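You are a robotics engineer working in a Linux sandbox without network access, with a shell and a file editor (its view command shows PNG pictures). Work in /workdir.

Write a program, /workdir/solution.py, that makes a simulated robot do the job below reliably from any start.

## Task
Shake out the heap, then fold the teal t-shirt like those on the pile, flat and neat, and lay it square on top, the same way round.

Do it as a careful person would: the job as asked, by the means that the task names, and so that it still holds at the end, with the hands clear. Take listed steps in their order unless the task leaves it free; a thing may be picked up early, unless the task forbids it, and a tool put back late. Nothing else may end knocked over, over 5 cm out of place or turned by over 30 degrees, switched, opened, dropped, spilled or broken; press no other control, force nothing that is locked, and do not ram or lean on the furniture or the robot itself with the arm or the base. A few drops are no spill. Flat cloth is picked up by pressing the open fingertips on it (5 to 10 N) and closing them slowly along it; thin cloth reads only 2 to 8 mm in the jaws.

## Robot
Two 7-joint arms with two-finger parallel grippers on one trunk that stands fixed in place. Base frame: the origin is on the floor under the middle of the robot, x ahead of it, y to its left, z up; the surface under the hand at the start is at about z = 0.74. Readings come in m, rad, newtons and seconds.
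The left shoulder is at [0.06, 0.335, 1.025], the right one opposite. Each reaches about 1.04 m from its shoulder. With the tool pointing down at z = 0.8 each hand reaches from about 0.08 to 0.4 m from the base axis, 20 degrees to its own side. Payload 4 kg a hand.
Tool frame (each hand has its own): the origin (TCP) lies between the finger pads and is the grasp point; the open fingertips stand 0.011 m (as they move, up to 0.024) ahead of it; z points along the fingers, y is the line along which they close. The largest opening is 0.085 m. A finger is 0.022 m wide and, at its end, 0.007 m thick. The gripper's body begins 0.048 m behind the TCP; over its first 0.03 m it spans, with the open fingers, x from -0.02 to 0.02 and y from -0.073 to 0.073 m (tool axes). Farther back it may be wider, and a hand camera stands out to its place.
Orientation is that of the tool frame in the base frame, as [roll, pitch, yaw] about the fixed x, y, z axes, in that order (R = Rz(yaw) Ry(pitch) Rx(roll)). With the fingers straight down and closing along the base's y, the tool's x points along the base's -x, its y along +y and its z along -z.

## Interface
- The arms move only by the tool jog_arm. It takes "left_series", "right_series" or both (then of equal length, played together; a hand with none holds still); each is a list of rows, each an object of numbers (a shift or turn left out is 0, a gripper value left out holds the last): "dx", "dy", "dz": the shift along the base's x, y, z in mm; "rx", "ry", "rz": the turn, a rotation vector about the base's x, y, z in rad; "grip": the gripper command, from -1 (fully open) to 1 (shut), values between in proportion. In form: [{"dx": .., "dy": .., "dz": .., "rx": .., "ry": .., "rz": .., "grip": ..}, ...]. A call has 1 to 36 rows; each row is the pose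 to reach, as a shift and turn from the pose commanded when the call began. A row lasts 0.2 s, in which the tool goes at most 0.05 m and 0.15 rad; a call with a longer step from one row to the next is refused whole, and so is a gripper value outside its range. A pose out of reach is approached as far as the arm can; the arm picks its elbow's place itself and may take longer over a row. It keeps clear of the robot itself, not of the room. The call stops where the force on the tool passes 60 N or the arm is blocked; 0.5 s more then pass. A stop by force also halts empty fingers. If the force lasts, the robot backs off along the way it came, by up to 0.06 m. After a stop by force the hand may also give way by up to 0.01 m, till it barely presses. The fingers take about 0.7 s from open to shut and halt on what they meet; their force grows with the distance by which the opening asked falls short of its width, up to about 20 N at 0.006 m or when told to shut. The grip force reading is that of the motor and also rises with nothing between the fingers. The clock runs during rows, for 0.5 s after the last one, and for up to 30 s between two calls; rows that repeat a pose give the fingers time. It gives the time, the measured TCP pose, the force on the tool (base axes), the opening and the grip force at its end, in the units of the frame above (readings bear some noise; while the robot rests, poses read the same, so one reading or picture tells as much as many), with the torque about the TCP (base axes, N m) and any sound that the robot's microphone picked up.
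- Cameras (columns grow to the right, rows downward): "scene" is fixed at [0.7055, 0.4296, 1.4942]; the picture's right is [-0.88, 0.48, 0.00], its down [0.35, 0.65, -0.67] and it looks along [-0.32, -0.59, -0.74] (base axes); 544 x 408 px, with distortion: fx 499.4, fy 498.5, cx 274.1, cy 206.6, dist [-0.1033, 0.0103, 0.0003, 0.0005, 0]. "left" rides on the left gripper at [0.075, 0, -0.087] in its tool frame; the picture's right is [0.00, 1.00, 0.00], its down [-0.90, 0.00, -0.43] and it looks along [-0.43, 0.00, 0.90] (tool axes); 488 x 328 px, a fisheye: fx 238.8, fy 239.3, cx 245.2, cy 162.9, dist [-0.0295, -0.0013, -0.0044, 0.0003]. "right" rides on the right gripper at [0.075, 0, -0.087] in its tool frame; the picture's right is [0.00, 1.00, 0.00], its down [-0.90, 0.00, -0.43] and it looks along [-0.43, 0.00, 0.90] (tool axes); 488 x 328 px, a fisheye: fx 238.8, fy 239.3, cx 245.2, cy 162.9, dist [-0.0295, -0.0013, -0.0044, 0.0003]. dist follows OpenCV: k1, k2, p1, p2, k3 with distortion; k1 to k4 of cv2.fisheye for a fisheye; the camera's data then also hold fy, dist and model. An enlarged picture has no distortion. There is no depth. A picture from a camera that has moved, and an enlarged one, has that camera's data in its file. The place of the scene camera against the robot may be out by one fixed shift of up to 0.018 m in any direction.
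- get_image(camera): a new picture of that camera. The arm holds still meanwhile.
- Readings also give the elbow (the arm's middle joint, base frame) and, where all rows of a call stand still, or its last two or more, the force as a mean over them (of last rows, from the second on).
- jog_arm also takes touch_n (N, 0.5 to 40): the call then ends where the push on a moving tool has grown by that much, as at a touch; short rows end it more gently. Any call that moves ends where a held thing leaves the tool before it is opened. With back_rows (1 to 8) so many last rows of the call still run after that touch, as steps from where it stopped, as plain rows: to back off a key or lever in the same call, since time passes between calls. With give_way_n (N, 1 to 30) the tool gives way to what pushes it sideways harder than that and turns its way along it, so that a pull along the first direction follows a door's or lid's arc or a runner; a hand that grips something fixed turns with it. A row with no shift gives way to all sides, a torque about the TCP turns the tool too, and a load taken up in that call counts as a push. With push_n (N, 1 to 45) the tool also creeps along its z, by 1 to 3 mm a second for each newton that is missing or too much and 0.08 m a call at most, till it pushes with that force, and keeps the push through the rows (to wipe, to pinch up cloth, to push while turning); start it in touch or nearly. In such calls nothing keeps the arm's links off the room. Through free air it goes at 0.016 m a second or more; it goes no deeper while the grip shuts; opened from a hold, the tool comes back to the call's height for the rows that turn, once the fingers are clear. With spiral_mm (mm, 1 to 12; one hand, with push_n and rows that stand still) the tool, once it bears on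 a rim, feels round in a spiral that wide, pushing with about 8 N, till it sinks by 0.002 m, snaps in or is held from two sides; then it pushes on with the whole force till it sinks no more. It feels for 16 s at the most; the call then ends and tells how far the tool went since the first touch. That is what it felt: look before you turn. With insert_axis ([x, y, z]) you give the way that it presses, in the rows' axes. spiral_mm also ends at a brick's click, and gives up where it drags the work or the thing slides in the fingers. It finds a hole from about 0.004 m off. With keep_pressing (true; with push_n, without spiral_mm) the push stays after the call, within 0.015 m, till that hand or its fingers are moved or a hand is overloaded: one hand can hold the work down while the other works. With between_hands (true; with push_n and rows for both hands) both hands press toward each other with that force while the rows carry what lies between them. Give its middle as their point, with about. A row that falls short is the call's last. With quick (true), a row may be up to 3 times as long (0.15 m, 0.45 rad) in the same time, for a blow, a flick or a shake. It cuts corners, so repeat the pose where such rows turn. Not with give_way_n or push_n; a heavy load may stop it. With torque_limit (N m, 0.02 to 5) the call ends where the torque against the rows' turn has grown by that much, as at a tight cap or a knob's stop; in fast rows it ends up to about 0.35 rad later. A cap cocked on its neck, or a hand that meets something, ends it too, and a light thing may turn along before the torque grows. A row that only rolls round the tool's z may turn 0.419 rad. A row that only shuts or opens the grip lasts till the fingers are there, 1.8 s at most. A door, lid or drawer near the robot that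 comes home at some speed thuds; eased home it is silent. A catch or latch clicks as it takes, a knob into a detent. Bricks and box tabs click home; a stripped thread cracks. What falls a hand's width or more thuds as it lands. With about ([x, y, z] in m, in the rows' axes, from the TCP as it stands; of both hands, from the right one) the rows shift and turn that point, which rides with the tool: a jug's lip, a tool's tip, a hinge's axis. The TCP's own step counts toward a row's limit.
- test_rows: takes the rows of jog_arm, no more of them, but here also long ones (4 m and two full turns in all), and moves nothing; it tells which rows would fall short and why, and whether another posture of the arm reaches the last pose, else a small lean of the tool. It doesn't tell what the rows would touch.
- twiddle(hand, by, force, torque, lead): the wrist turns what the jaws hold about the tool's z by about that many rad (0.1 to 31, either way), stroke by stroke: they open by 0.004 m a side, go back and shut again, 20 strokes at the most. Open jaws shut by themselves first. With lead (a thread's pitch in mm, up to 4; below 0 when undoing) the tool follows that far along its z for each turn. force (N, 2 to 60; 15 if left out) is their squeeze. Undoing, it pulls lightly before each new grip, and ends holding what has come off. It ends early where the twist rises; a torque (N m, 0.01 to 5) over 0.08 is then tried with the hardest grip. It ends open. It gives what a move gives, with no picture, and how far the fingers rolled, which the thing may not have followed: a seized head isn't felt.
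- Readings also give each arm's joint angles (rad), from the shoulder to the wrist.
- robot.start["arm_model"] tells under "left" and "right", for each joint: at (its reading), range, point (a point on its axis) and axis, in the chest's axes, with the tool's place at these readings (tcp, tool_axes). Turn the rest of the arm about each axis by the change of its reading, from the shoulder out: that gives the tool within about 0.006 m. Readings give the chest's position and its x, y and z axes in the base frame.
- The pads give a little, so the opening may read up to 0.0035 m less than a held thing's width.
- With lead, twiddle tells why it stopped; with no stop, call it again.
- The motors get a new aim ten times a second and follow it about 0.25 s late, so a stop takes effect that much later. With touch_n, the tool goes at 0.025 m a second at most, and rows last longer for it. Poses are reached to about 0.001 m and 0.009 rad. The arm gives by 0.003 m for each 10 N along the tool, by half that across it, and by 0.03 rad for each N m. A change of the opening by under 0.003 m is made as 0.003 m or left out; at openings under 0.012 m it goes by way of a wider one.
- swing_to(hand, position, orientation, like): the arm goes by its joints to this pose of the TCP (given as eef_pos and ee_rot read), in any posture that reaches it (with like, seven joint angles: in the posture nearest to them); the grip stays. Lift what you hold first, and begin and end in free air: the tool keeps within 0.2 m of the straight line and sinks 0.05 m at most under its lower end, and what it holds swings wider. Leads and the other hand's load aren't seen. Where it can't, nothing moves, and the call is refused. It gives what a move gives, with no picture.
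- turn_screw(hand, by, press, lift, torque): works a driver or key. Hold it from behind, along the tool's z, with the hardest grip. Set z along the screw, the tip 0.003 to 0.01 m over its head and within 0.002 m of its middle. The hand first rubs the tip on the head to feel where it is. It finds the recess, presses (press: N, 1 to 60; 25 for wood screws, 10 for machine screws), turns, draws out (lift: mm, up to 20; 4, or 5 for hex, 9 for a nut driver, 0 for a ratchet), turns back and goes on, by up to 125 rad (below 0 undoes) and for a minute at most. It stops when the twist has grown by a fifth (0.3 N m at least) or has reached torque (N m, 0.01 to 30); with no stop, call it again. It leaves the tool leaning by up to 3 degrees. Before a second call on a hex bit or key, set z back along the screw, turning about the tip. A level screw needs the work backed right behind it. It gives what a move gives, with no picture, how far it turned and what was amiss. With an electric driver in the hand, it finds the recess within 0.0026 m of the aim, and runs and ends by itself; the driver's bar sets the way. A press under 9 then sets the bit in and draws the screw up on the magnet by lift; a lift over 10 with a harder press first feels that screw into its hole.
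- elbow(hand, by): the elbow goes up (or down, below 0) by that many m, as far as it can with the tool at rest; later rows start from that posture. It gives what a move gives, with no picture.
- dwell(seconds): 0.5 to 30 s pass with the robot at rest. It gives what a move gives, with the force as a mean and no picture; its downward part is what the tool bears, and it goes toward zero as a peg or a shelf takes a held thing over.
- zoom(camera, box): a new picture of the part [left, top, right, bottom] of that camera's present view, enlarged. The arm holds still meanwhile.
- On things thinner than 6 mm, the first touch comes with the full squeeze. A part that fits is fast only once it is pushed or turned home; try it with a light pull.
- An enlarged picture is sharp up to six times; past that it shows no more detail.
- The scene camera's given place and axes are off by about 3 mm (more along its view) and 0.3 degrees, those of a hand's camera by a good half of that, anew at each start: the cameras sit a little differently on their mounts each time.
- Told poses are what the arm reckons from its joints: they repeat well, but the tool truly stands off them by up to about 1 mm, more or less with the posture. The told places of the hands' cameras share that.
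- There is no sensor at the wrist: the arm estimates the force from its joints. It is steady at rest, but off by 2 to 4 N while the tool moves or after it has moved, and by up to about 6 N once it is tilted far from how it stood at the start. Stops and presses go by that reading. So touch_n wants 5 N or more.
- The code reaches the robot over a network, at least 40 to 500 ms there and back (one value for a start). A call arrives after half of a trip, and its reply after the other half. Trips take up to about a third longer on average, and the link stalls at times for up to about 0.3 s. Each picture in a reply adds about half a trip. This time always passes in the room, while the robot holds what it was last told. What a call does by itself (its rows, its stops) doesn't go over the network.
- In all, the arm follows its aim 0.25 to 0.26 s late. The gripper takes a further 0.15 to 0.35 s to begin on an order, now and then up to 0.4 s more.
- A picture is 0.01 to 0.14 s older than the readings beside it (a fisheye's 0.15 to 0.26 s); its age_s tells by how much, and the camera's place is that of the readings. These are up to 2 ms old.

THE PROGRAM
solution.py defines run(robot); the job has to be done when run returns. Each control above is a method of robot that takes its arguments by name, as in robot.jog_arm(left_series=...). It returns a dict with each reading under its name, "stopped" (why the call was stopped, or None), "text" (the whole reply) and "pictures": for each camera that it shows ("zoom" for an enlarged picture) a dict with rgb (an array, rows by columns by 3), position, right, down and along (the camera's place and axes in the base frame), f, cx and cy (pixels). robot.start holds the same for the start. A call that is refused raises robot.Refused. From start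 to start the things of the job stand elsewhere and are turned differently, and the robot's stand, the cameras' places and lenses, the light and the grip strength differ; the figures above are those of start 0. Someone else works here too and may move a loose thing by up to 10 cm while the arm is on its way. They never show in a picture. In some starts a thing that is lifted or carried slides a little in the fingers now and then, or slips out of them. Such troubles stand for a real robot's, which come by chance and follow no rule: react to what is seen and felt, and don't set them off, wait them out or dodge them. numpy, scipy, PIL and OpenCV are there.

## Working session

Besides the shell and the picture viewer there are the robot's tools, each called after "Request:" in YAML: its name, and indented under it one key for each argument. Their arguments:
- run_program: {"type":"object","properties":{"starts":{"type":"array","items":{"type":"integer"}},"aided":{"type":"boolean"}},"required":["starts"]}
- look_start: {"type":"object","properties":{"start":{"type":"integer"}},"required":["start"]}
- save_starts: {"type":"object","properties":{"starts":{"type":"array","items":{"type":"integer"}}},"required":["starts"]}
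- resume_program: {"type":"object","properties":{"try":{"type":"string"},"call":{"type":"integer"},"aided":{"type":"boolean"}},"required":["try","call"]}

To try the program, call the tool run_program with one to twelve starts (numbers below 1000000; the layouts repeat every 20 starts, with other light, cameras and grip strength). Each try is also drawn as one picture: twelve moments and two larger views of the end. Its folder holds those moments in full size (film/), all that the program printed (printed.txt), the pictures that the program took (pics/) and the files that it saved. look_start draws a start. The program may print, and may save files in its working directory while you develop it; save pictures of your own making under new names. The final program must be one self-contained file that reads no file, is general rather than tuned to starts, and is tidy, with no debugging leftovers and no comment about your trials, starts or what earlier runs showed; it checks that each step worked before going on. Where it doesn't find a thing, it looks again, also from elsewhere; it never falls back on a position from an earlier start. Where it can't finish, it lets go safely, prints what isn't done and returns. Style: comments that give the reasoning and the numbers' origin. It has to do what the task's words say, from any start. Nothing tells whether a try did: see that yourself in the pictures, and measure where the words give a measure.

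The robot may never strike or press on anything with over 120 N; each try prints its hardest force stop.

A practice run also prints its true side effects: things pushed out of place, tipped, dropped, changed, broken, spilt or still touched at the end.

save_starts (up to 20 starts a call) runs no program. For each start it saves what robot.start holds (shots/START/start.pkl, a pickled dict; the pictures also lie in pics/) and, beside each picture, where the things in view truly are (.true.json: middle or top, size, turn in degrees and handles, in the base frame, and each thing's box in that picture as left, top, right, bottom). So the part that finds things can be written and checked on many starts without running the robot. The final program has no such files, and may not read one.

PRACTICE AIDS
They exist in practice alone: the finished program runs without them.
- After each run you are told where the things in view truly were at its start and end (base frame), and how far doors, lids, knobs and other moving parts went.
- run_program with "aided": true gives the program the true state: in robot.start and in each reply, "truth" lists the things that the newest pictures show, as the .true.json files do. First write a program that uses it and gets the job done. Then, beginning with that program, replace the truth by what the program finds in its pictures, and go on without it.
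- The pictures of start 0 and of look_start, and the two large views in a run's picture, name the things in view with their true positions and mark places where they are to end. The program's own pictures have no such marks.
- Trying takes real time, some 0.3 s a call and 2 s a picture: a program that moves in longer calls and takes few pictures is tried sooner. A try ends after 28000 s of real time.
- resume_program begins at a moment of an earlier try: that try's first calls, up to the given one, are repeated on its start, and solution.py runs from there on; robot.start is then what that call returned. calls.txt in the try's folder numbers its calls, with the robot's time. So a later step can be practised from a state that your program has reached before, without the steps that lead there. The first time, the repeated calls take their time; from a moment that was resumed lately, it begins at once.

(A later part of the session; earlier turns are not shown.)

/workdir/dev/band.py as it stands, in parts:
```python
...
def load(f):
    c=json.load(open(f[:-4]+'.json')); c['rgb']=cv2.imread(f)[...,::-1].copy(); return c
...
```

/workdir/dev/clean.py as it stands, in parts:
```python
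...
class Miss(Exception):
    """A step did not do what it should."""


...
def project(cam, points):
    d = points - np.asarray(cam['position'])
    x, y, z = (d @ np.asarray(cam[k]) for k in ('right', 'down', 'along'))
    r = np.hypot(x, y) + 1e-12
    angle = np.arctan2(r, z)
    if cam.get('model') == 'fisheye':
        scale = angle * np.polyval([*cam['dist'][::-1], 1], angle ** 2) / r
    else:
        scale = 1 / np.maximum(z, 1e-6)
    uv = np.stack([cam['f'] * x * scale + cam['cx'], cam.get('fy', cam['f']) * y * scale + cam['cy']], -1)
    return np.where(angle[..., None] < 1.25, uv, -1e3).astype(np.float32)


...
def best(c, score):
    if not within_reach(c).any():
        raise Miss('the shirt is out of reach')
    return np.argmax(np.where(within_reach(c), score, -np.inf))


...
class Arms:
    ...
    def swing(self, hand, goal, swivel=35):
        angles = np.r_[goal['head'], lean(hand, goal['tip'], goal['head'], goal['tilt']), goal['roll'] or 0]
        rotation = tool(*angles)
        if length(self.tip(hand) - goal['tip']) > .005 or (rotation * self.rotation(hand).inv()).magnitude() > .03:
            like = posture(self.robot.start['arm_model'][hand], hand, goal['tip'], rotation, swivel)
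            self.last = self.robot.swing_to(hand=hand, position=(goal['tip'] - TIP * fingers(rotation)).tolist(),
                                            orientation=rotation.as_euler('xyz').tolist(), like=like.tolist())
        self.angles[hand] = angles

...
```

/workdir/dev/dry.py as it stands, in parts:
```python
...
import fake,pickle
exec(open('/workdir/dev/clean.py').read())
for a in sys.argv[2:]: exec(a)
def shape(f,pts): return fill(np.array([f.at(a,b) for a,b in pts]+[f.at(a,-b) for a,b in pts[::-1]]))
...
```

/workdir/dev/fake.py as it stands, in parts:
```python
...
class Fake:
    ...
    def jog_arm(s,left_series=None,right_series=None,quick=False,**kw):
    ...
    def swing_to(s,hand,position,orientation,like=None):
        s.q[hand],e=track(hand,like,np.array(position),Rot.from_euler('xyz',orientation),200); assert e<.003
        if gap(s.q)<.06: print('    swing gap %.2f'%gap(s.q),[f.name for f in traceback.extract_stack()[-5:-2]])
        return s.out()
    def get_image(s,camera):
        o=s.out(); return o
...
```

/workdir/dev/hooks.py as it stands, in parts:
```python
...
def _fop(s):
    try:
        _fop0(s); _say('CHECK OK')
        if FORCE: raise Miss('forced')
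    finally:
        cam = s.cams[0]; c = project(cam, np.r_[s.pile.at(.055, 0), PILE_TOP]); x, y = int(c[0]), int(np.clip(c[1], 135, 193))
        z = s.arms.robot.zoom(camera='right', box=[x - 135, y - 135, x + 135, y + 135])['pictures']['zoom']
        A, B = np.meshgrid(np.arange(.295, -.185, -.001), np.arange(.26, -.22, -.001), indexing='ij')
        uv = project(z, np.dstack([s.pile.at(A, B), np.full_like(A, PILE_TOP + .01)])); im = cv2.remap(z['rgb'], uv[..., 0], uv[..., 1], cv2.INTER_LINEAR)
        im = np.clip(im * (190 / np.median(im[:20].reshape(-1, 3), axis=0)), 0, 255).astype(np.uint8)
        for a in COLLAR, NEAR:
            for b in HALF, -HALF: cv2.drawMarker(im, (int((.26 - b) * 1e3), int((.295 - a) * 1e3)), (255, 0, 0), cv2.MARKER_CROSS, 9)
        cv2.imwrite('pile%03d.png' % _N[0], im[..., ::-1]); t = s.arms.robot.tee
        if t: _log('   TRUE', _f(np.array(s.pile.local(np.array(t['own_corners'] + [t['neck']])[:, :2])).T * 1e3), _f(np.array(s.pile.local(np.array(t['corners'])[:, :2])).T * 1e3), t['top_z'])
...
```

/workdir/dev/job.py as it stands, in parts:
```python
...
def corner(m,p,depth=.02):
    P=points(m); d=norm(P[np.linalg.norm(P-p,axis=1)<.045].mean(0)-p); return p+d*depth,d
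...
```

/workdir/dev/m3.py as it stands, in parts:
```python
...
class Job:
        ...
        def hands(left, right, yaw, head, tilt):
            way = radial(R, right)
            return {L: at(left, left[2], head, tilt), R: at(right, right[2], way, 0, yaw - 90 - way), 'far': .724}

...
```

```bash
cd /workdir && mkdir -p dev/old && cp dev/m1.py dev/m2.py dev/m3.py dev/hooks.py dev/old/ && cat > dev/m1.py <<'E'
"""Shake out a heaped t-shirt, fold it like those on the pile and lay it on top.

1. Shake out: the shirt is shaken by one end, then by the end that hangs lowest,
   and is then stretched between both hands, shaken and laid down.
2. Spread: it is taken up by two corners and laid down again until it lies flat
   and face down with its collar toward the robot; face up, it is turned over.
3. Fold: both sides go in, then the collar half goes over the hem half, so that
   collar and print lie on top and point away from the robot, as on the pile.
4. Stack: the packet is lifted by its fold and laid on the pile, print over print.

Each step is checked in the pictures or by the opening of the jaws. Cloth can't
be nudged into shape, so a fold that went wrong is shaken out and made anew.
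Lengths are in m and angles in degrees, in the base frame.
"""
import cv2
import numpy as np
from scipy import ndimage as ndi
from scipy.spatial.transform import Rotation as Rot

# The robot, from its description and its arm model.
HANDS = L, R = 'left', 'right'
SIDE = {L: 1, R: -1}
OTHER = {L: R, R: L}
SHOULDER = {h: np.array([.06, .335 * SIDE[h], 1.025]) for h in HANDS}
UPPER_ARM, FOREARM = .421, .314
TIP = .023                # the shut fingertips stand this far ahead of the TCP
HAND = .3095 + TIP        # from the wrist to the fingertips
OPEN = .085

# The workplace: the table spans x = 0.21 to 1.03 and ends at y = 0.19 on the left.
TABLE = .739
PILE_TOP = TABLE + .04    # two folded shirts of 0.02 each
LEFT_LIMIT = .175         # up to here a fingertip still has the table under it

# The shirt is 0.68 long and 0.46 wide. Its chest bears a yellow drop with a white
# band below. Folded, it reaches this far from the middle of the drop: down to the
# fold, up to the tips of the collar and to either side.
NEAR, COLLAR, HALF = -.115, .23, .135
BAND = -.069
TOLERANCE = .025          # what the task allows in size and at the edges

rad = np.radians


class Miss(Exception):
    """A step did not do what it should."""


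def unit(degrees):
    return np.array([np.cos(rad(degrees)), np.sin(rad(degrees))])


def bearing(d):
    return np.degrees(np.arctan2(d[1], d[0]))


def across(d):
    return np.array([-d[1], d[0]])


def length(v):
    return np.linalg.norm(v, axis=-1)


def norm(v):
    return v / length(v)


def wrap(degrees):
    return (degrees + 180) % 360 - 180


class Frame:
    """Axes on the table: a runs along `ahead`, b to the left of it."""

    def __init__(self, origin, ahead):
        self.origin, self.ahead, self.left, self.yaw = origin, ahead, across(ahead), bearing(ahead)

    def at(self, a, b):
        return self.origin + np.multiply.outer(a, self.ahead) + np.multiply.outer(b, self.left)

    def local(self, xy):
        return (xy - self.origin) @ self.ahead, (xy - self.origin) @ self.left

    def shifted(self, a, b):
        return Frame(self.at(a, b), self.ahead)


# ---------------------------------------------------------------- seeing
# There is no depth, but all that matters lies at a known height. So pictures are
# redrawn as maps of a level plane, with cells about as fine as the cameras' pixels.

RES = .002
GRID = np.stack(np.meshgrid(np.arange(1.1, .1, -RES), np.arange(.36, -1., -RES), indexing='ij'), -1)


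def to_cell(xy):
    return ((GRID[0, 0] - xy) / RES)[..., ::-1]


def project(cam, points):
    """Pixels of a hand's fisheye; its image circle ends 1.25 rad off the axis."""
    d = points - np.asarray(cam['position'])
    x, y, z = (d @ np.asarray(cam[k]) for k in ('right', 'down', 'along'))
    r = np.hypot(x, y) + 1e-12
    angle = np.arctan2(r, z)
    scale = angle * np.polyval([*cam['dist'][::-1], 1], angle ** 2) / r
    uv = np.stack([cam['f'] * x * scale + cam['cx'], cam['fy'] * y * scale + cam['cy']], -1)
    return np.where(angle[..., None] < 1.25, uv, -1e3).astype(np.float32)


def tealness(im):
    """About 0 on the grey table and 0.2 on the shirt, whatever the brightness."""
    return (np.minimum(im[..., 1], im[..., 2]) - im[..., 0]) / (im.sum(-1) + 15)


def top_view(cam, z):
    """The map at height z, with the colours scaled so that the table is grey 170."""
    uv = project(cam, np.dstack([GRID, np.full(GRID.shape[:2], z)]))
    im = cv2.remap(cam['rgb'], uv[..., 0], uv[..., 1], cv2.INTER_LINEAR)
    im = cv2.GaussianBlur(im.astype(np.float32), (0, 0), .8)
    table = im[(abs(GRID[..., 0] - .62) < .38) & (GRID[..., 1] < LEFT_LIMIT) & (im.sum(-1) > 120)]
    table = table[tealness(table) < .04]
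    return im * (170 / np.median(table, axis=0)).astype(np.float32) if len(table) else im


def read(im, xy):
    return ndi.map_coordinates(im.astype(np.float32), np.moveaxis(to_cell(xy)[..., ::-1], -1, 0), order=1)


def fill(polygon):
    m = np.zeros(GRID.shape[:2], np.uint8)
    return cv2.fillPoly(m, [np.round(to_cell(polygon) * 8).astype(np.int32)], 1, shift=3) > 0


def area(m):
    return m.sum() * RES ** 2


def blobs(m, least):
    """The connected parts of a mask with at least that area, the largest first."""
    labels, _ = ndi.label(m)
    size = np.bincount(labels.ravel())[1:] * RES ** 2
    return [labels == i + 1 for i in np.argsort(-size) if size[i] >= least]


def find_drops(im):
    """Yellow spots with teal all round them, and that ring. A whole drop covers
    0.004 m2; a tenth of it is enough to tell the front of the shirt."""
    teal = tealness(im)
    yellow = (im[..., 1] - im[..., 2]) / (im.sum(-1) + 15)
    found = []
    for m in blobs((yellow > .055) & (teal < .01), .0004):
        if area(m) < .008:
            ring = ndi.binary_dilation(m, iterations=6) & ~ndi.binary_dilation(m, iterations=3)
            if (teal[ring] > .05).mean() > .7:
                found.append((m, ring))
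    return found


def find_prints(im):
    """A frame for each whole print: at the drop, with `ahead` toward the collar."""
    teal = tealness(im)
    found = []
    for m, ring in find_drops(im):
        drop = GRID[m].mean(0)
        pale = (np.clip(im[..., 0] / np.median(im[ring][:, 0]) - 1.1, 0, 1)
                * np.clip(1 - teal / np.median(teal[ring]), 0, 1))
        # The band is a pale line, 0.16 long, with teal on both sides of it.
        frames = [Frame(drop, unit(a)) for a in range(0, 360, 3)]
        b = np.linspace(-.065, .065, 14)
        lines = np.array([[f.at(a, b) for a in (BAND, BAND + .027, BAND - .029)] for f in frames])
        score = read(pale, lines).mean(-1) @ [1, -.5, -.5]
        if score.max() < .4 or area(m) < .002:
            continue
        # Its long axis gives the turn. It also gives the place along the shirt,
        # for the thin point of the drop fades more or less with the light.
        frame = frames[np.argmax(score)]
        white = (pale > .4) & ~ndi.binary_dilation(m, iterations=3)
        for _ in range(2):
            a, b = frame.local(GRID)
            band = GRID[white & (abs(a - BAND) < .025) & (abs(b) < .095)]
            ahead = np.linalg.eigh(np.cov(band.T))[1][:, 0]
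            frame = Frame(drop, ahead * np.sign(ahead @ frame.ahead))
            frame = frame.shifted(frame.local(band.mean(0))[0] - BAND, 0)
        found.append(frame)
    return found


def rectangle(frame, margin):
    """The corners of the folded shirt whose print has that frame."""
    a = np.array([COLLAR + margin, NEAR - margin]).repeat(2)
    return frame.at(a, (HALF + margin) * np.array([1, -1, -1, 1]))


def cloth_mask(cams, pile, heaped=False):
    """The loose shirt, or None. A camera has no say where the black fingers or the
    pile (of the same teal) hide the table. A heap stands above the plane and each
    camera draws it to another side, so only what all agree on lies under it."""
    z = TABLE + .004
    score, seen = [], []
    for cam in cams:
        im = top_view(cam, z)
        teal = tealness(im)
        dark = (im.sum(-1) < 150) & (teal < .04)
        dark = ndi.binary_dilation(ndi.binary_opening(dark, iterations=3), iterations=5)
        eye, corners = np.asarray(cam['position']), rectangle(pile, .022)
        behind = eye[:2] + (corners - eye[:2]) * (eye[2] - z) / (eye[2] - PILE_TOP)
        seen.append(~dark & ~fill(cv2.convexHull(np.r_[corners, behind].astype(np.float32))[:, 0]))
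        level = np.median(teal[teal > .06]) if (teal > .06).any() else .2
        score.append(np.clip(teal / level, 0, 1))
    score, seen = np.array(score), np.array(seen)
    if heaped:
        cloth = np.where(seen, score, 1).min(0) * seen.any(0)
    else:
        cloth = (score * seen).sum(0) / np.maximum(seen.sum(0), 1)
    # Under a half, as the brighter table outweighs the cloth in a blurred edge.
    found = blobs(ndi.binary_opening(cloth > .38), .003)
    return ndi.binary_fill_holes(found[0]) if found else None


def outline(m):
    """The rim of a mask, counter-clockwise, with a point every 3 mm."""
    contours = cv2.findContours(m.astype(np.uint8), cv2.RETR_EXTERNAL, cv2.CHAIN_APPROX_NONE)[0]
    columns, rows = max(contours, key=len)[:, 0].T
    c = ndi.gaussian_filter1d(GRID[rows, columns], 1.2, axis=0, mode='wrap')
    if np.sum(c[:, 0] * np.roll(c[:, 1], -1) - c[:, 1] * np.roll(c[:, 0], -1)) < 0:
        c = c[::-1]
    c = np.r_[c, c[:1]]
    way = np.r_[0, np.cumsum(length(np.diff(c, axis=0)))]
    return np.stack([np.interp(np.arange(0, way[-1], .003), way, x) for x in c.T], -1)


def edge(m, start, direction, most=.5):
    """How far the cloth reaches from each start in that direction."""
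    steps = np.arange(0, most, .001)
    inside = read(m, np.asarray(start)[..., None, :] + steps[:, None] * direction) > .5
    return (inside * steps).max(-1)


def sides(m, frame, a):
    """How far the cloth reaches to the left and to the right at each a."""
    return np.array([edge(m, frame.at(a, 0), SIDE[h] * frame.left) for h in HANDS])


def ends(m, frame, b, middle=.15):
    """The a of the cloth's near and far end at each b."""
    return [middle + s * edge(m, frame.at(middle, b), s * frame.ahead, .7) for s in (-1, 1)]


def turns(c, steps):
    """How much an outline turns at each point, taken over so many points each way."""
    return wrap(bearing((np.roll(c, -steps, 0) - c).T) - bearing((c - np.roll(c, steps, 0)).T))


def between(c, i, j):
    return c[(i + np.arange((j - i) % len(c) + 1)) % len(c)]


def best(points, score):
    """The index of the best point among those that can be pinched on the table."""
    good = (points[:, 1] < LEFT_LIMIT) & (points[:, 0] > .225) & (points[:, 0] < .96)
    if not good.any():
        raise Miss('the shirt is out of reach')
    return np.argmax(np.where(good, score, -np.inf))


def notch(way):
    """The depth of the deepest dent in a piece of outline, such as an armpit."""
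    if len(way) < 3:
        return .1
    inner = way[[0, -1]] + across(norm(way[-1] - way[0]))
    hull = cv2.convexHull(np.r_[way, inner].astype(np.float32))
    return max(cv2.pointPolygonTest(hull, p.tolist(), True) for p in way)


def neighbouring_tips(m, let_go_at):
    """A shirt hung by two far-apart tips hangs down to a third corner. That corner
    and the tip joined to it by a short edge without a dent are the ends of the hem
    or of a side, so hanging the shirt by them opens it further."""
    c = outline(m)
    peak = best(c, c[:, 0] + .06 * np.clip(turns(c, 15) / 90, 0, 1))
    left, right = (best(c, c @ [-.6, side] - 9 * np.maximum(length(c - xy) - .14, 0))
                   for xy, side in zip(let_go_at, (1, -1)))
    cost = {}
    for tip, way in (left, between(c, peak, left)), (right, between(c, right, peak)):
        # The cloth lies crumpled next to where it was let go; dents there mean nothing.
        cost[tip] = length(c[peak] - c[tip]) + 8 * notch(way[way[:, 0] > let_go_at[0][0] + .09])
    return c[peak], c[min(cost, key=cost.get)]


def find_hems(m):
    """(flaw, first corner, second corner) for each edge that looks like the hem:
    straight, about 0.45 long, with square corners and whole cloth behind it."""
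    c = outline(m)
    turn = turns(c, 20)
    corners = np.flatnonzero((turn > 45) & (turn == ndi.maximum_filter1d(turn, 31, mode='wrap')))
    found = []
    for i in corners:
        for j in corners:
            width = length(c[j] - c[i])
            if not .33 < width < .5:
                continue
            hem = Frame(c[i], norm(c[j] - c[i]))
            bow = abs(hem.local(between(c, i, j))[1]).max()
            # 70 points are 0.21 up the side seam, well short of the sleeve.
            angles = np.array([wrap(bearing(c[i - 70] - c[i]) - hem.yaw),
                               wrap(hem.yaw + 180 - bearing(c[(j + 70) % len(c)] - c[j]))])
            body = hem.at(*np.meshgrid(np.linspace(.06, width - .06, 9), np.linspace(.04, .24, 6)))
            if bow < .035 and abs(angles - 92).max() < 28 and read(m, body).mean() > .9:
                found.append((abs(width - .45) / 4 + bow + abs(angles - 90).mean() / 1500, c[i], c[j]))
    return found


def corner_spot(m, corner, out, side):
    """Where to pinch a corner of the hem: 0.02 in from the hem, so that the jaws
    have cloth to gather, and a good half finger's width in from the side."""
    near = GRID[m & (length(GRID - corner) < .12)]
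    margins = .02 * out, .013 * side, .7 * (.02 * out + .013 * side)
    good = near[np.all([read(m, near + margin) > .5 for margin in margins], 0)]
    return good[best(good, good @ (1.5 * out + side))]


def tip_spot(m, tip, depth):
    """The spot that far inside a tip of the cloth, and the way inward."""
    cloth = GRID[m]
    inward = norm(cloth[length(cloth - tip) < .045].mean(0) - tip)
    return tip + depth * inward, inward


def centre_line(m, first, last):
    """A frame at the near end of the cloth, along the line midway between its sides
    as they run from `first` to `last` before its far end."""
    frame = Frame(GRID[m].mean(0), unit(0))
    for _ in range(3):
        a = np.median(ends(m, frame, np.linspace(-.1, .1, 9), 0)[1]) - np.linspace(first, last, 12)
        slope, offset = np.polyfit(a, [.5, -.5] @ sides(m, frame, a), 1)
        frame = Frame(frame.at(0, offset), norm(frame.ahead + slope * frame.left))
    return frame.shifted(ends(m, frame, np.linspace(-.11, .11, 45), 0)[0].min(), 0)


def collar_offset(m, frame):
    """The b about which collar and shoulders, at the near end, mirror best."""
    def lopsided(shift):
        top = ends(m, frame, shift + np.linspace(-.14, .14, 57))[0]
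        return np.minimum(abs(top - top[::-1]), .015).mean()

    return min(np.arange(-.04, .041, .002), key=lopsided)


E
cat > dev/m2.py <<'E'
# ---------------------------------------------------------------- moving
# A hand's pose is the place of its shut fingertips and three angles. With all of
# them 0 the fingers point down and close along y. `tilt` raises them toward the
# bearing `head`, and `roll` turns them about themselves.

def tool(head, tilt, roll=0.):
    angles = np.stack(np.broadcast_arrays(roll, -tilt, head), -1)
    return Rot.from_euler('zyz', angles, degrees=True) * Rot.from_matrix(np.diag([1., -1, -1]))


def fingers(rotation):
    return rotation.as_matrix()[:, 2]


def radial(hand, xy):
    return bearing(xy[:2] - SHOULDER[hand][:2])


def lean(hand, tip, head, tilt, far=.705):
    """The tilt nearest to the one asked at which the arm reaches. The wrist must be
    0.28 to `far` from the shoulder (the straight arm is 0.735), and bend by less
    than 1.88 rad, which leaves a margin to the end of its range."""
    tilts = np.arange(-50, 125, .5)
    along = np.c_[np.outer(np.sin(rad(tilts)), unit(head)), -np.cos(rad(tilts))]
    wrist = tip - HAND * along - SHOULDER[hand]
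    d = length(wrist)
    forearm = np.arccos(np.clip((d * d + FOREARM ** 2 - UPPER_ARM ** 2) / (2 * d * FOREARM), -1, 1))
    bend = np.arccos((wrist * along).sum(1) / d) - forearm
    trouble = np.maximum(d - far, 0) + np.maximum(.28 - d, 0) + .2 * np.maximum(bend - 1.88, 0)
    return tilts[np.argmin(abs(tilts - tilt) + 1e4 * trouble)]


def heading(hand, xy, direction):
    """The head nearest to lying along `direction`. Close to the shoulder and far
    from it the hand has to tilt along the arm, which leaves it less freedom."""
    r = radial(hand, xy)
    limit = np.interp(length(xy - SHOULDER[hand][:2]), [.33, .4, .68, .76, .9], [20, 90, 90, 40, 15])
    return r + np.clip((bearing(direction) - r + 90) % 180 - 90, -limit, limit)


def chain(model, joints):
    """The TCP, its rotation and the joints' axes and points, by the arm model."""
    turn, shift, axes, points = np.eye(3), np.array([0, 0, SHOULDER[L][2]]), [], []
    for axis, point, zero, q in zip(np.array(model['axis']), np.array(model['point']), model['at'], joints):
        axes.append(turn @ axis)
        points.append(turn @ point + shift)
        joint = Rot.from_rotvec(axis * (q - zero)).as_matrix()
        shift, turn = shift + turn @ (point - joint @ point), turn @ joint
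    rotation = Rot.from_matrix(turn @ np.array(model['tool_axes']).T)
    return turn @ model['tcp'] + shift, rotation, np.array(axes), np.array(points)


def posture(model, hand, tip, rotation, swivel):
    """Joint angles for a pose, with the elbow up and swung outward by `swivel`.
    Always solved from one middling posture, so the joints never wind up."""
    reach = tip - HAND * fingers(rotation) - SHOULDER[hand]
    n, d = norm(reach), min(length(reach), .73)
    up = norm([0, 0, 1] - n * n[2])
    a = (UPPER_ARM ** 2 + d * d - FOREARM ** 2) / (2 * d)
    outward = unit(swivel) @ [up, np.cross(up, n) * SIDE[hand]]
    elbow = SHOULDER[hand] + n * a + np.sqrt(UPPER_ARM ** 2 - a * a) * outward
    q = np.array([-.3, .9, -.8, 1.4, .7, 1.3, -.6])
    for _ in range(60):
        tcp, now, axes, points = chain(model, q)
        error = np.r_[tip - TIP * fingers(rotation) - tcp, .3 * (rotation * now.inv()).as_rotvec(),
                      .4 * (elbow - points[3])]
        jacobian = np.vstack([np.cross(axes, tcp - points).T, .3 * axes.T,
                              .4 * np.cross(axes, points[3] - points).T * (np.arange(7) < 3)])
        step = np.linalg.solve(jacobian.T @ jacobian + 1e-3 * np.eye(7), jacobian.T @ error)
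        q += step * min(1, .15 / (abs(step).max() + 1e-9))
    return (q + np.pi) % (2 * np.pi) - np.pi


# A move is a list of legs. A leg maps hands to goals; it may also give `step`
# (m a row), `rows` (at least so many) and `far` (see lean).

def at(xy, z, head=None, tilt=None, roll=None):
    """A hand's goal; angles left out stay as they are."""
    return dict(tip=np.array([xy[0], xy[1], z], float), head=head, tilt=tilt, roll=roll)


def pair(x, y, z, span, tilt, turn=0):
    """Both hands `span` apart about a point, toed in so that the wrists keep apart."""
    return {h: at([x, y] + SIDE[h] * span / 2 * unit(90 + turn), z, .4 * turn - 20 * SIDE[h], tilt)
            for h in HANDS}


def jaws(hands, width, rows=1):
    return dict({h: dict(width=width) for h in hands}, rows=rows)


def let_go(hands, width=.025):
    """Open slowly and not far, lest the fingers push the cloth about."""
    return [jaws(hands, width * k) for k in (.33, .66, 1)]


def pause(rows):
    return dict(rows=rows)


class Arms:
    def __init__(self, robot):
        self.robot, self.last = robot, robot.start
        self.angles = {}    # head, tilt and roll as last planned; a reading leaves them ambiguous
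        self.held = set()   # the hands that should have cloth in their jaws

    def tcp(self, hand):
        return np.array(self.last[hand + '_eef_pos'])

    def rotation(self, hand):
        return Rot.from_euler('xyz', self.last[hand + '_ee_rot'])

    def tip(self, hand):
        return self.tcp(hand) + TIP * fingers(self.rotation(hand))

    def span(self):
        return length(self.tip(L) - self.tip(R))

    def holds(self, hand):
        """Empty jaws shut to 0; one layer of cloth reads 2.4 mm, the packet's fold 7 or more."""
        return .001 < self.last[hand + '_width'] < .02

    def pose(self, hand):
        if hand not in self.angles:
            m = self.rotation(hand).as_matrix()
            head = bearing([-m[1, 1], m[0, 1]])
            self.angles[hand] = np.r_[head, bearing([-m[2, 2], m[:2, 2] @ unit(head)]), 0]
        return np.r_[self.tip(hand), self.angles[hand]]

    def up(self, hands, dz):
        return {h: at(self.tip(h), self.tip(h)[2] + dz) for h in hands}

    def plan(self, legs, step, turn):
        """Cut the legs into rows of (pose, opening), the same number for both hands."""
        now = {h: self.pose(h) for leg in legs for h in leg if h in HANDS}
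        paths = {h: [] for h in now}
        share = np.linspace(0, 1, 41)[:, None]
        for leg in legs:
            dense, cost = {}, np.zeros(len(share) - 1)
            for h, start in now.items():
                goal, end = leg.get(h, {}), start.copy()
                if 'tip' in goal:
                    end[:3] = goal['tip']
                    if goal['head'] is not None:
                        end[3], end[5] = goal['head'], goal['roll'] or 0
                    tilt = end[4] if goal['tilt'] is None else goal['tilt']
                    end[4] = lean(h, end[:3], end[3], tilt, leg.get('far', .705))
                poses = start + share * (end - start)
                if 'tip' in goal:
                    poses[1:-1, 4] = [lean(h, p[:3], p[3], p[4], leg.get('far', .715)) for p in poses[1:-1]]
                rotations = tool(*poses[:, 3:].T)
                angle = (rotations[1:] * rotations[:-1].inv()).magnitude()
                way = length(np.diff(poses[:, :3], axis=0)) + TIP * angle
                cost = np.max([cost, way / leg.get('step', step), angle / turn], axis=0)
                dense[h], now[h] = poses, end
            spent = np.r_[0, np.cumsum(cost + 1e-6)]
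            rows = max(leg.get('rows', 1), int(np.ceil(spent[-1] - 1e-3)))
            for h in now:
                for i in range(1, rows + 1):
                    pose = np.array([np.interp(spent[-1] * i / rows, spent, x) for x in dense[h].T])
                    paths[h].append((pose, leg.get(h, {}).get('width')))
        return paths

    def row(self, hand, pose, width):
        rotation = tool(*pose[3:])
        shift = (pose[:3] - TIP * fingers(rotation) - self.tcp(hand)) * 1000
        turn = (rotation * self.rotation(hand).inv()).as_rotvec()
        row = dict(zip(('dx', 'dy', 'dz', 'rx', 'ry', 'rz'), map(float, [*shift, *turn])))
        if width is not None:
            row['grip'] = float(np.clip(1 - 2 * width / OPEN, -1, 1))
        return row

    def off(self, hand, pose):
        """How far the hand is from a pose, to the nearest 0.1 rad and 0.01 m."""
        angle = (tool(*pose[3:]) * self.rotation(hand).inv()).magnitude()
        return round(angle, 1) + round(length(pose[:3] - self.tip(hand)), 2)

    def go(self, *legs, step=.045, turn=.135, short=.02, **options):
        """Run legs in rows a tenth under the limits, and check that the hands got
        there and still hold what they held."""
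        paths = self.plan(legs, step, turn)
        for first in range(0, len(next(iter(paths.values()))), 36):
            part = {h: path[first:first + 36] for h, path in paths.items()}
            series = {h + '_series': [self.row(h, *r) for r in rows] for h, rows in part.items()}
            self.last = self.robot.jog_arm(**series, **options)
            for h, rows in part.items():
                self.angles[h] = min((pose for pose, _ in rows[::-1]), key=lambda pose: self.off(h, pose))[3:]
                if any(width for _, width in rows):
                    self.held.discard(h)
            if not all(map(self.holds, self.held)):
                raise Miss('the shirt slipped out of the fingers')
            stopped = self.last['stopped']
            if stopped and 'touch_n' in options:
                return
            if stopped or max(length(self.tip(h) - rows[-1][0][:3]) for h, rows in part.items()) > short:
                raise Miss('a move ended early: %s' % (stopped or 'out of reach'))

    def fast(self, *legs):
        self.go(*legs, step=.09, turn=.28, quick=True)

    def swing(self, hand, goal, swivel=35):
        """Take an empty hand to a goal by its joints, which also resets the posture."""
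        angles = np.r_[goal['head'], lean(hand, goal['tip'], goal['head'], goal['tilt']), goal['roll'] or 0]
        rotation = tool(*angles)
        if length(self.tip(hand) - goal['tip']) > .005 or (rotation * self.rotation(hand).inv()).magnitude() > .03:
            like = posture(self.robot.start['arm_model'][hand], hand, goal['tip'], rotation, swivel)
            self.last = self.robot.swing_to(hand=hand, position=(goal['tip'] - TIP * fingers(rotation)).tolist(),
                                            orientation=rotation.as_euler('xyz').tolist(), like=like.tolist())
        self.angles[hand] = angles

    def picture(self, camera):
        return self.robot.get_image(camera=camera)['pictures'][camera]

    def pinch(self, spots, width, least=.001, crossed=False):
        """Press the open fingertips on the cloth and shut them slowly along it.
        Aiming 2 mm under the surface gives about 7 N, as the arm yields 3 mm for
        10 N. A hand whose jaws then read under `least` tries once more: lower,
        wider open and shifted by its spot's `deeper`."""
        low = {}
        for h, spot in spots.items():
            # A tilted finger touches with a corner of its 0.022 wide end, not its middle.
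            tilt = lean(h, spot['tip'] + [0, 0, .01], spot['head'], spot['tilt'])
            forward = .011 * np.cos(rad(tilt)) * np.clip(tilt / 20, -1, 1)
            shift = [*forward * unit(spot['head']), .007 * abs(np.sin(rad(tilt)))]
            low[h] = dict(spot, tilt=tilt, tip=spot['tip'] + shift)

        def level(dz, opening=None, **more):
            return dict({h: dict(s, tip=s['tip'] + [0, 0, dz], width=opening) for h, s in low.items()}, **more)

        for h in spots:
            self.swing(h, level(.16)[h], 50 if crossed and h == R else 35)
        for sink, opening, enough in (.002, width, least), (.0045, width + .012, .001):
            # The fingertips advance as they shut, so the hand rises a little meanwhile.
            shut = [level(.0005 * k - sink, opening * (1 - k / 4)) for k in (1, 2, 3, 4)]
            self.fast(level(.07, opening), level(.018, step=.04), level(.004 - sink), level(-sink),
                      *shut, level(.008 - sink, rows=2))
            self.held |= {h for h in low if self.holds(h) and self.last[h + '_width'] > enough}
            low = {h: dict(s, tip=s['tip'] + s.get('deeper', 0)) for h, s in low.items() if h not in self.held}
            if not low:
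                return
            self.fast(*let_go(low))
        raise Miss('the fingers got no cloth')

    def stretch(self, most=.78):
        """Part the hands until the cloth is taut (6 N, just over the force's noise)."""
        apart = norm(self.tip(L) - self.tip(R)) * max(most - self.span(), .01) / 2
        goals = {h: self.tip(h) + SIDE[h] * apart for h in HANDS}
        self.go({h: at(p, p[2]) for h, p in goals.items()}, step=.005, touch_n=6)
        return self.span()


E
python3 - <<'E'
import pickle,glob,json
s=pickle.load(open('/workdir/shots/5/start.pkl','rb'))
print({k:(v if k!='rgb' else v.shape) for k,v in s['pictures']['right'].items()})
print([ (round(r[0],2),round(r[1],2)) if r else r for r in s['arm_model']['right']['range']])
exec(open('/workdir/dev/clean.py').read())
import cv2
for d in ('025_start90','025_start82'):
    f=sorted(glob.glob(f'/workdir/runs/{d}/pics/*right.json'))[1]; cam=json.load(open(f)); cam['rgb']=cv2.imread(f.replace('.json','.png'))[...,::-1].copy()
    im=top_view(cam,PILE_TOP); print(f,[area(m) for m,_ in find_drops(im)], np.median(tealness(im)[tealness(im)>.06]))
    fr=find_prints(im)[0]; b=np.arange(-.12,.12,.002); print(b[read(tealness(im),fr.at(-.071,b))<.08][[0,-1]])
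E
```

```text
{'position': array([ 0.4389, -0.1761,  1.1044]), 'right': array([-0.    ,  1.    ,  0.0015]), 'down': array([ 9.025e-01, -7.000e-04,  4.305e-01]), 'along': array([ 0.4305,  0.0013, -0.9025]), 'f': 238.8, 'cx': 245.2, 'cy': 162.9, 'fy': 239.3, 'dist': array([-0.0295, -0.0013, -0.0044,  0.0003]), 'model': 'fisheye', 'age_s': 0.177, 'rgb': (328, 488, 3)}
[(-3.05, 3.05), (-2.2, 2.2), (-3.05, 3.05), (0.03, 2.53), (-3.05, 3.05), (-2.04, 2.04), (-3.05, 3.05)]
/workdir/runs/025_start90/pics/007_right.json [np.float64(0.004808)] 0.18879618
[-0.082  0.078]
/workdir/runs/025_start82/pics/007_right.json [np.float64(0.0048519999999999995)] 0.1904686
[-0.082  0.076]
```

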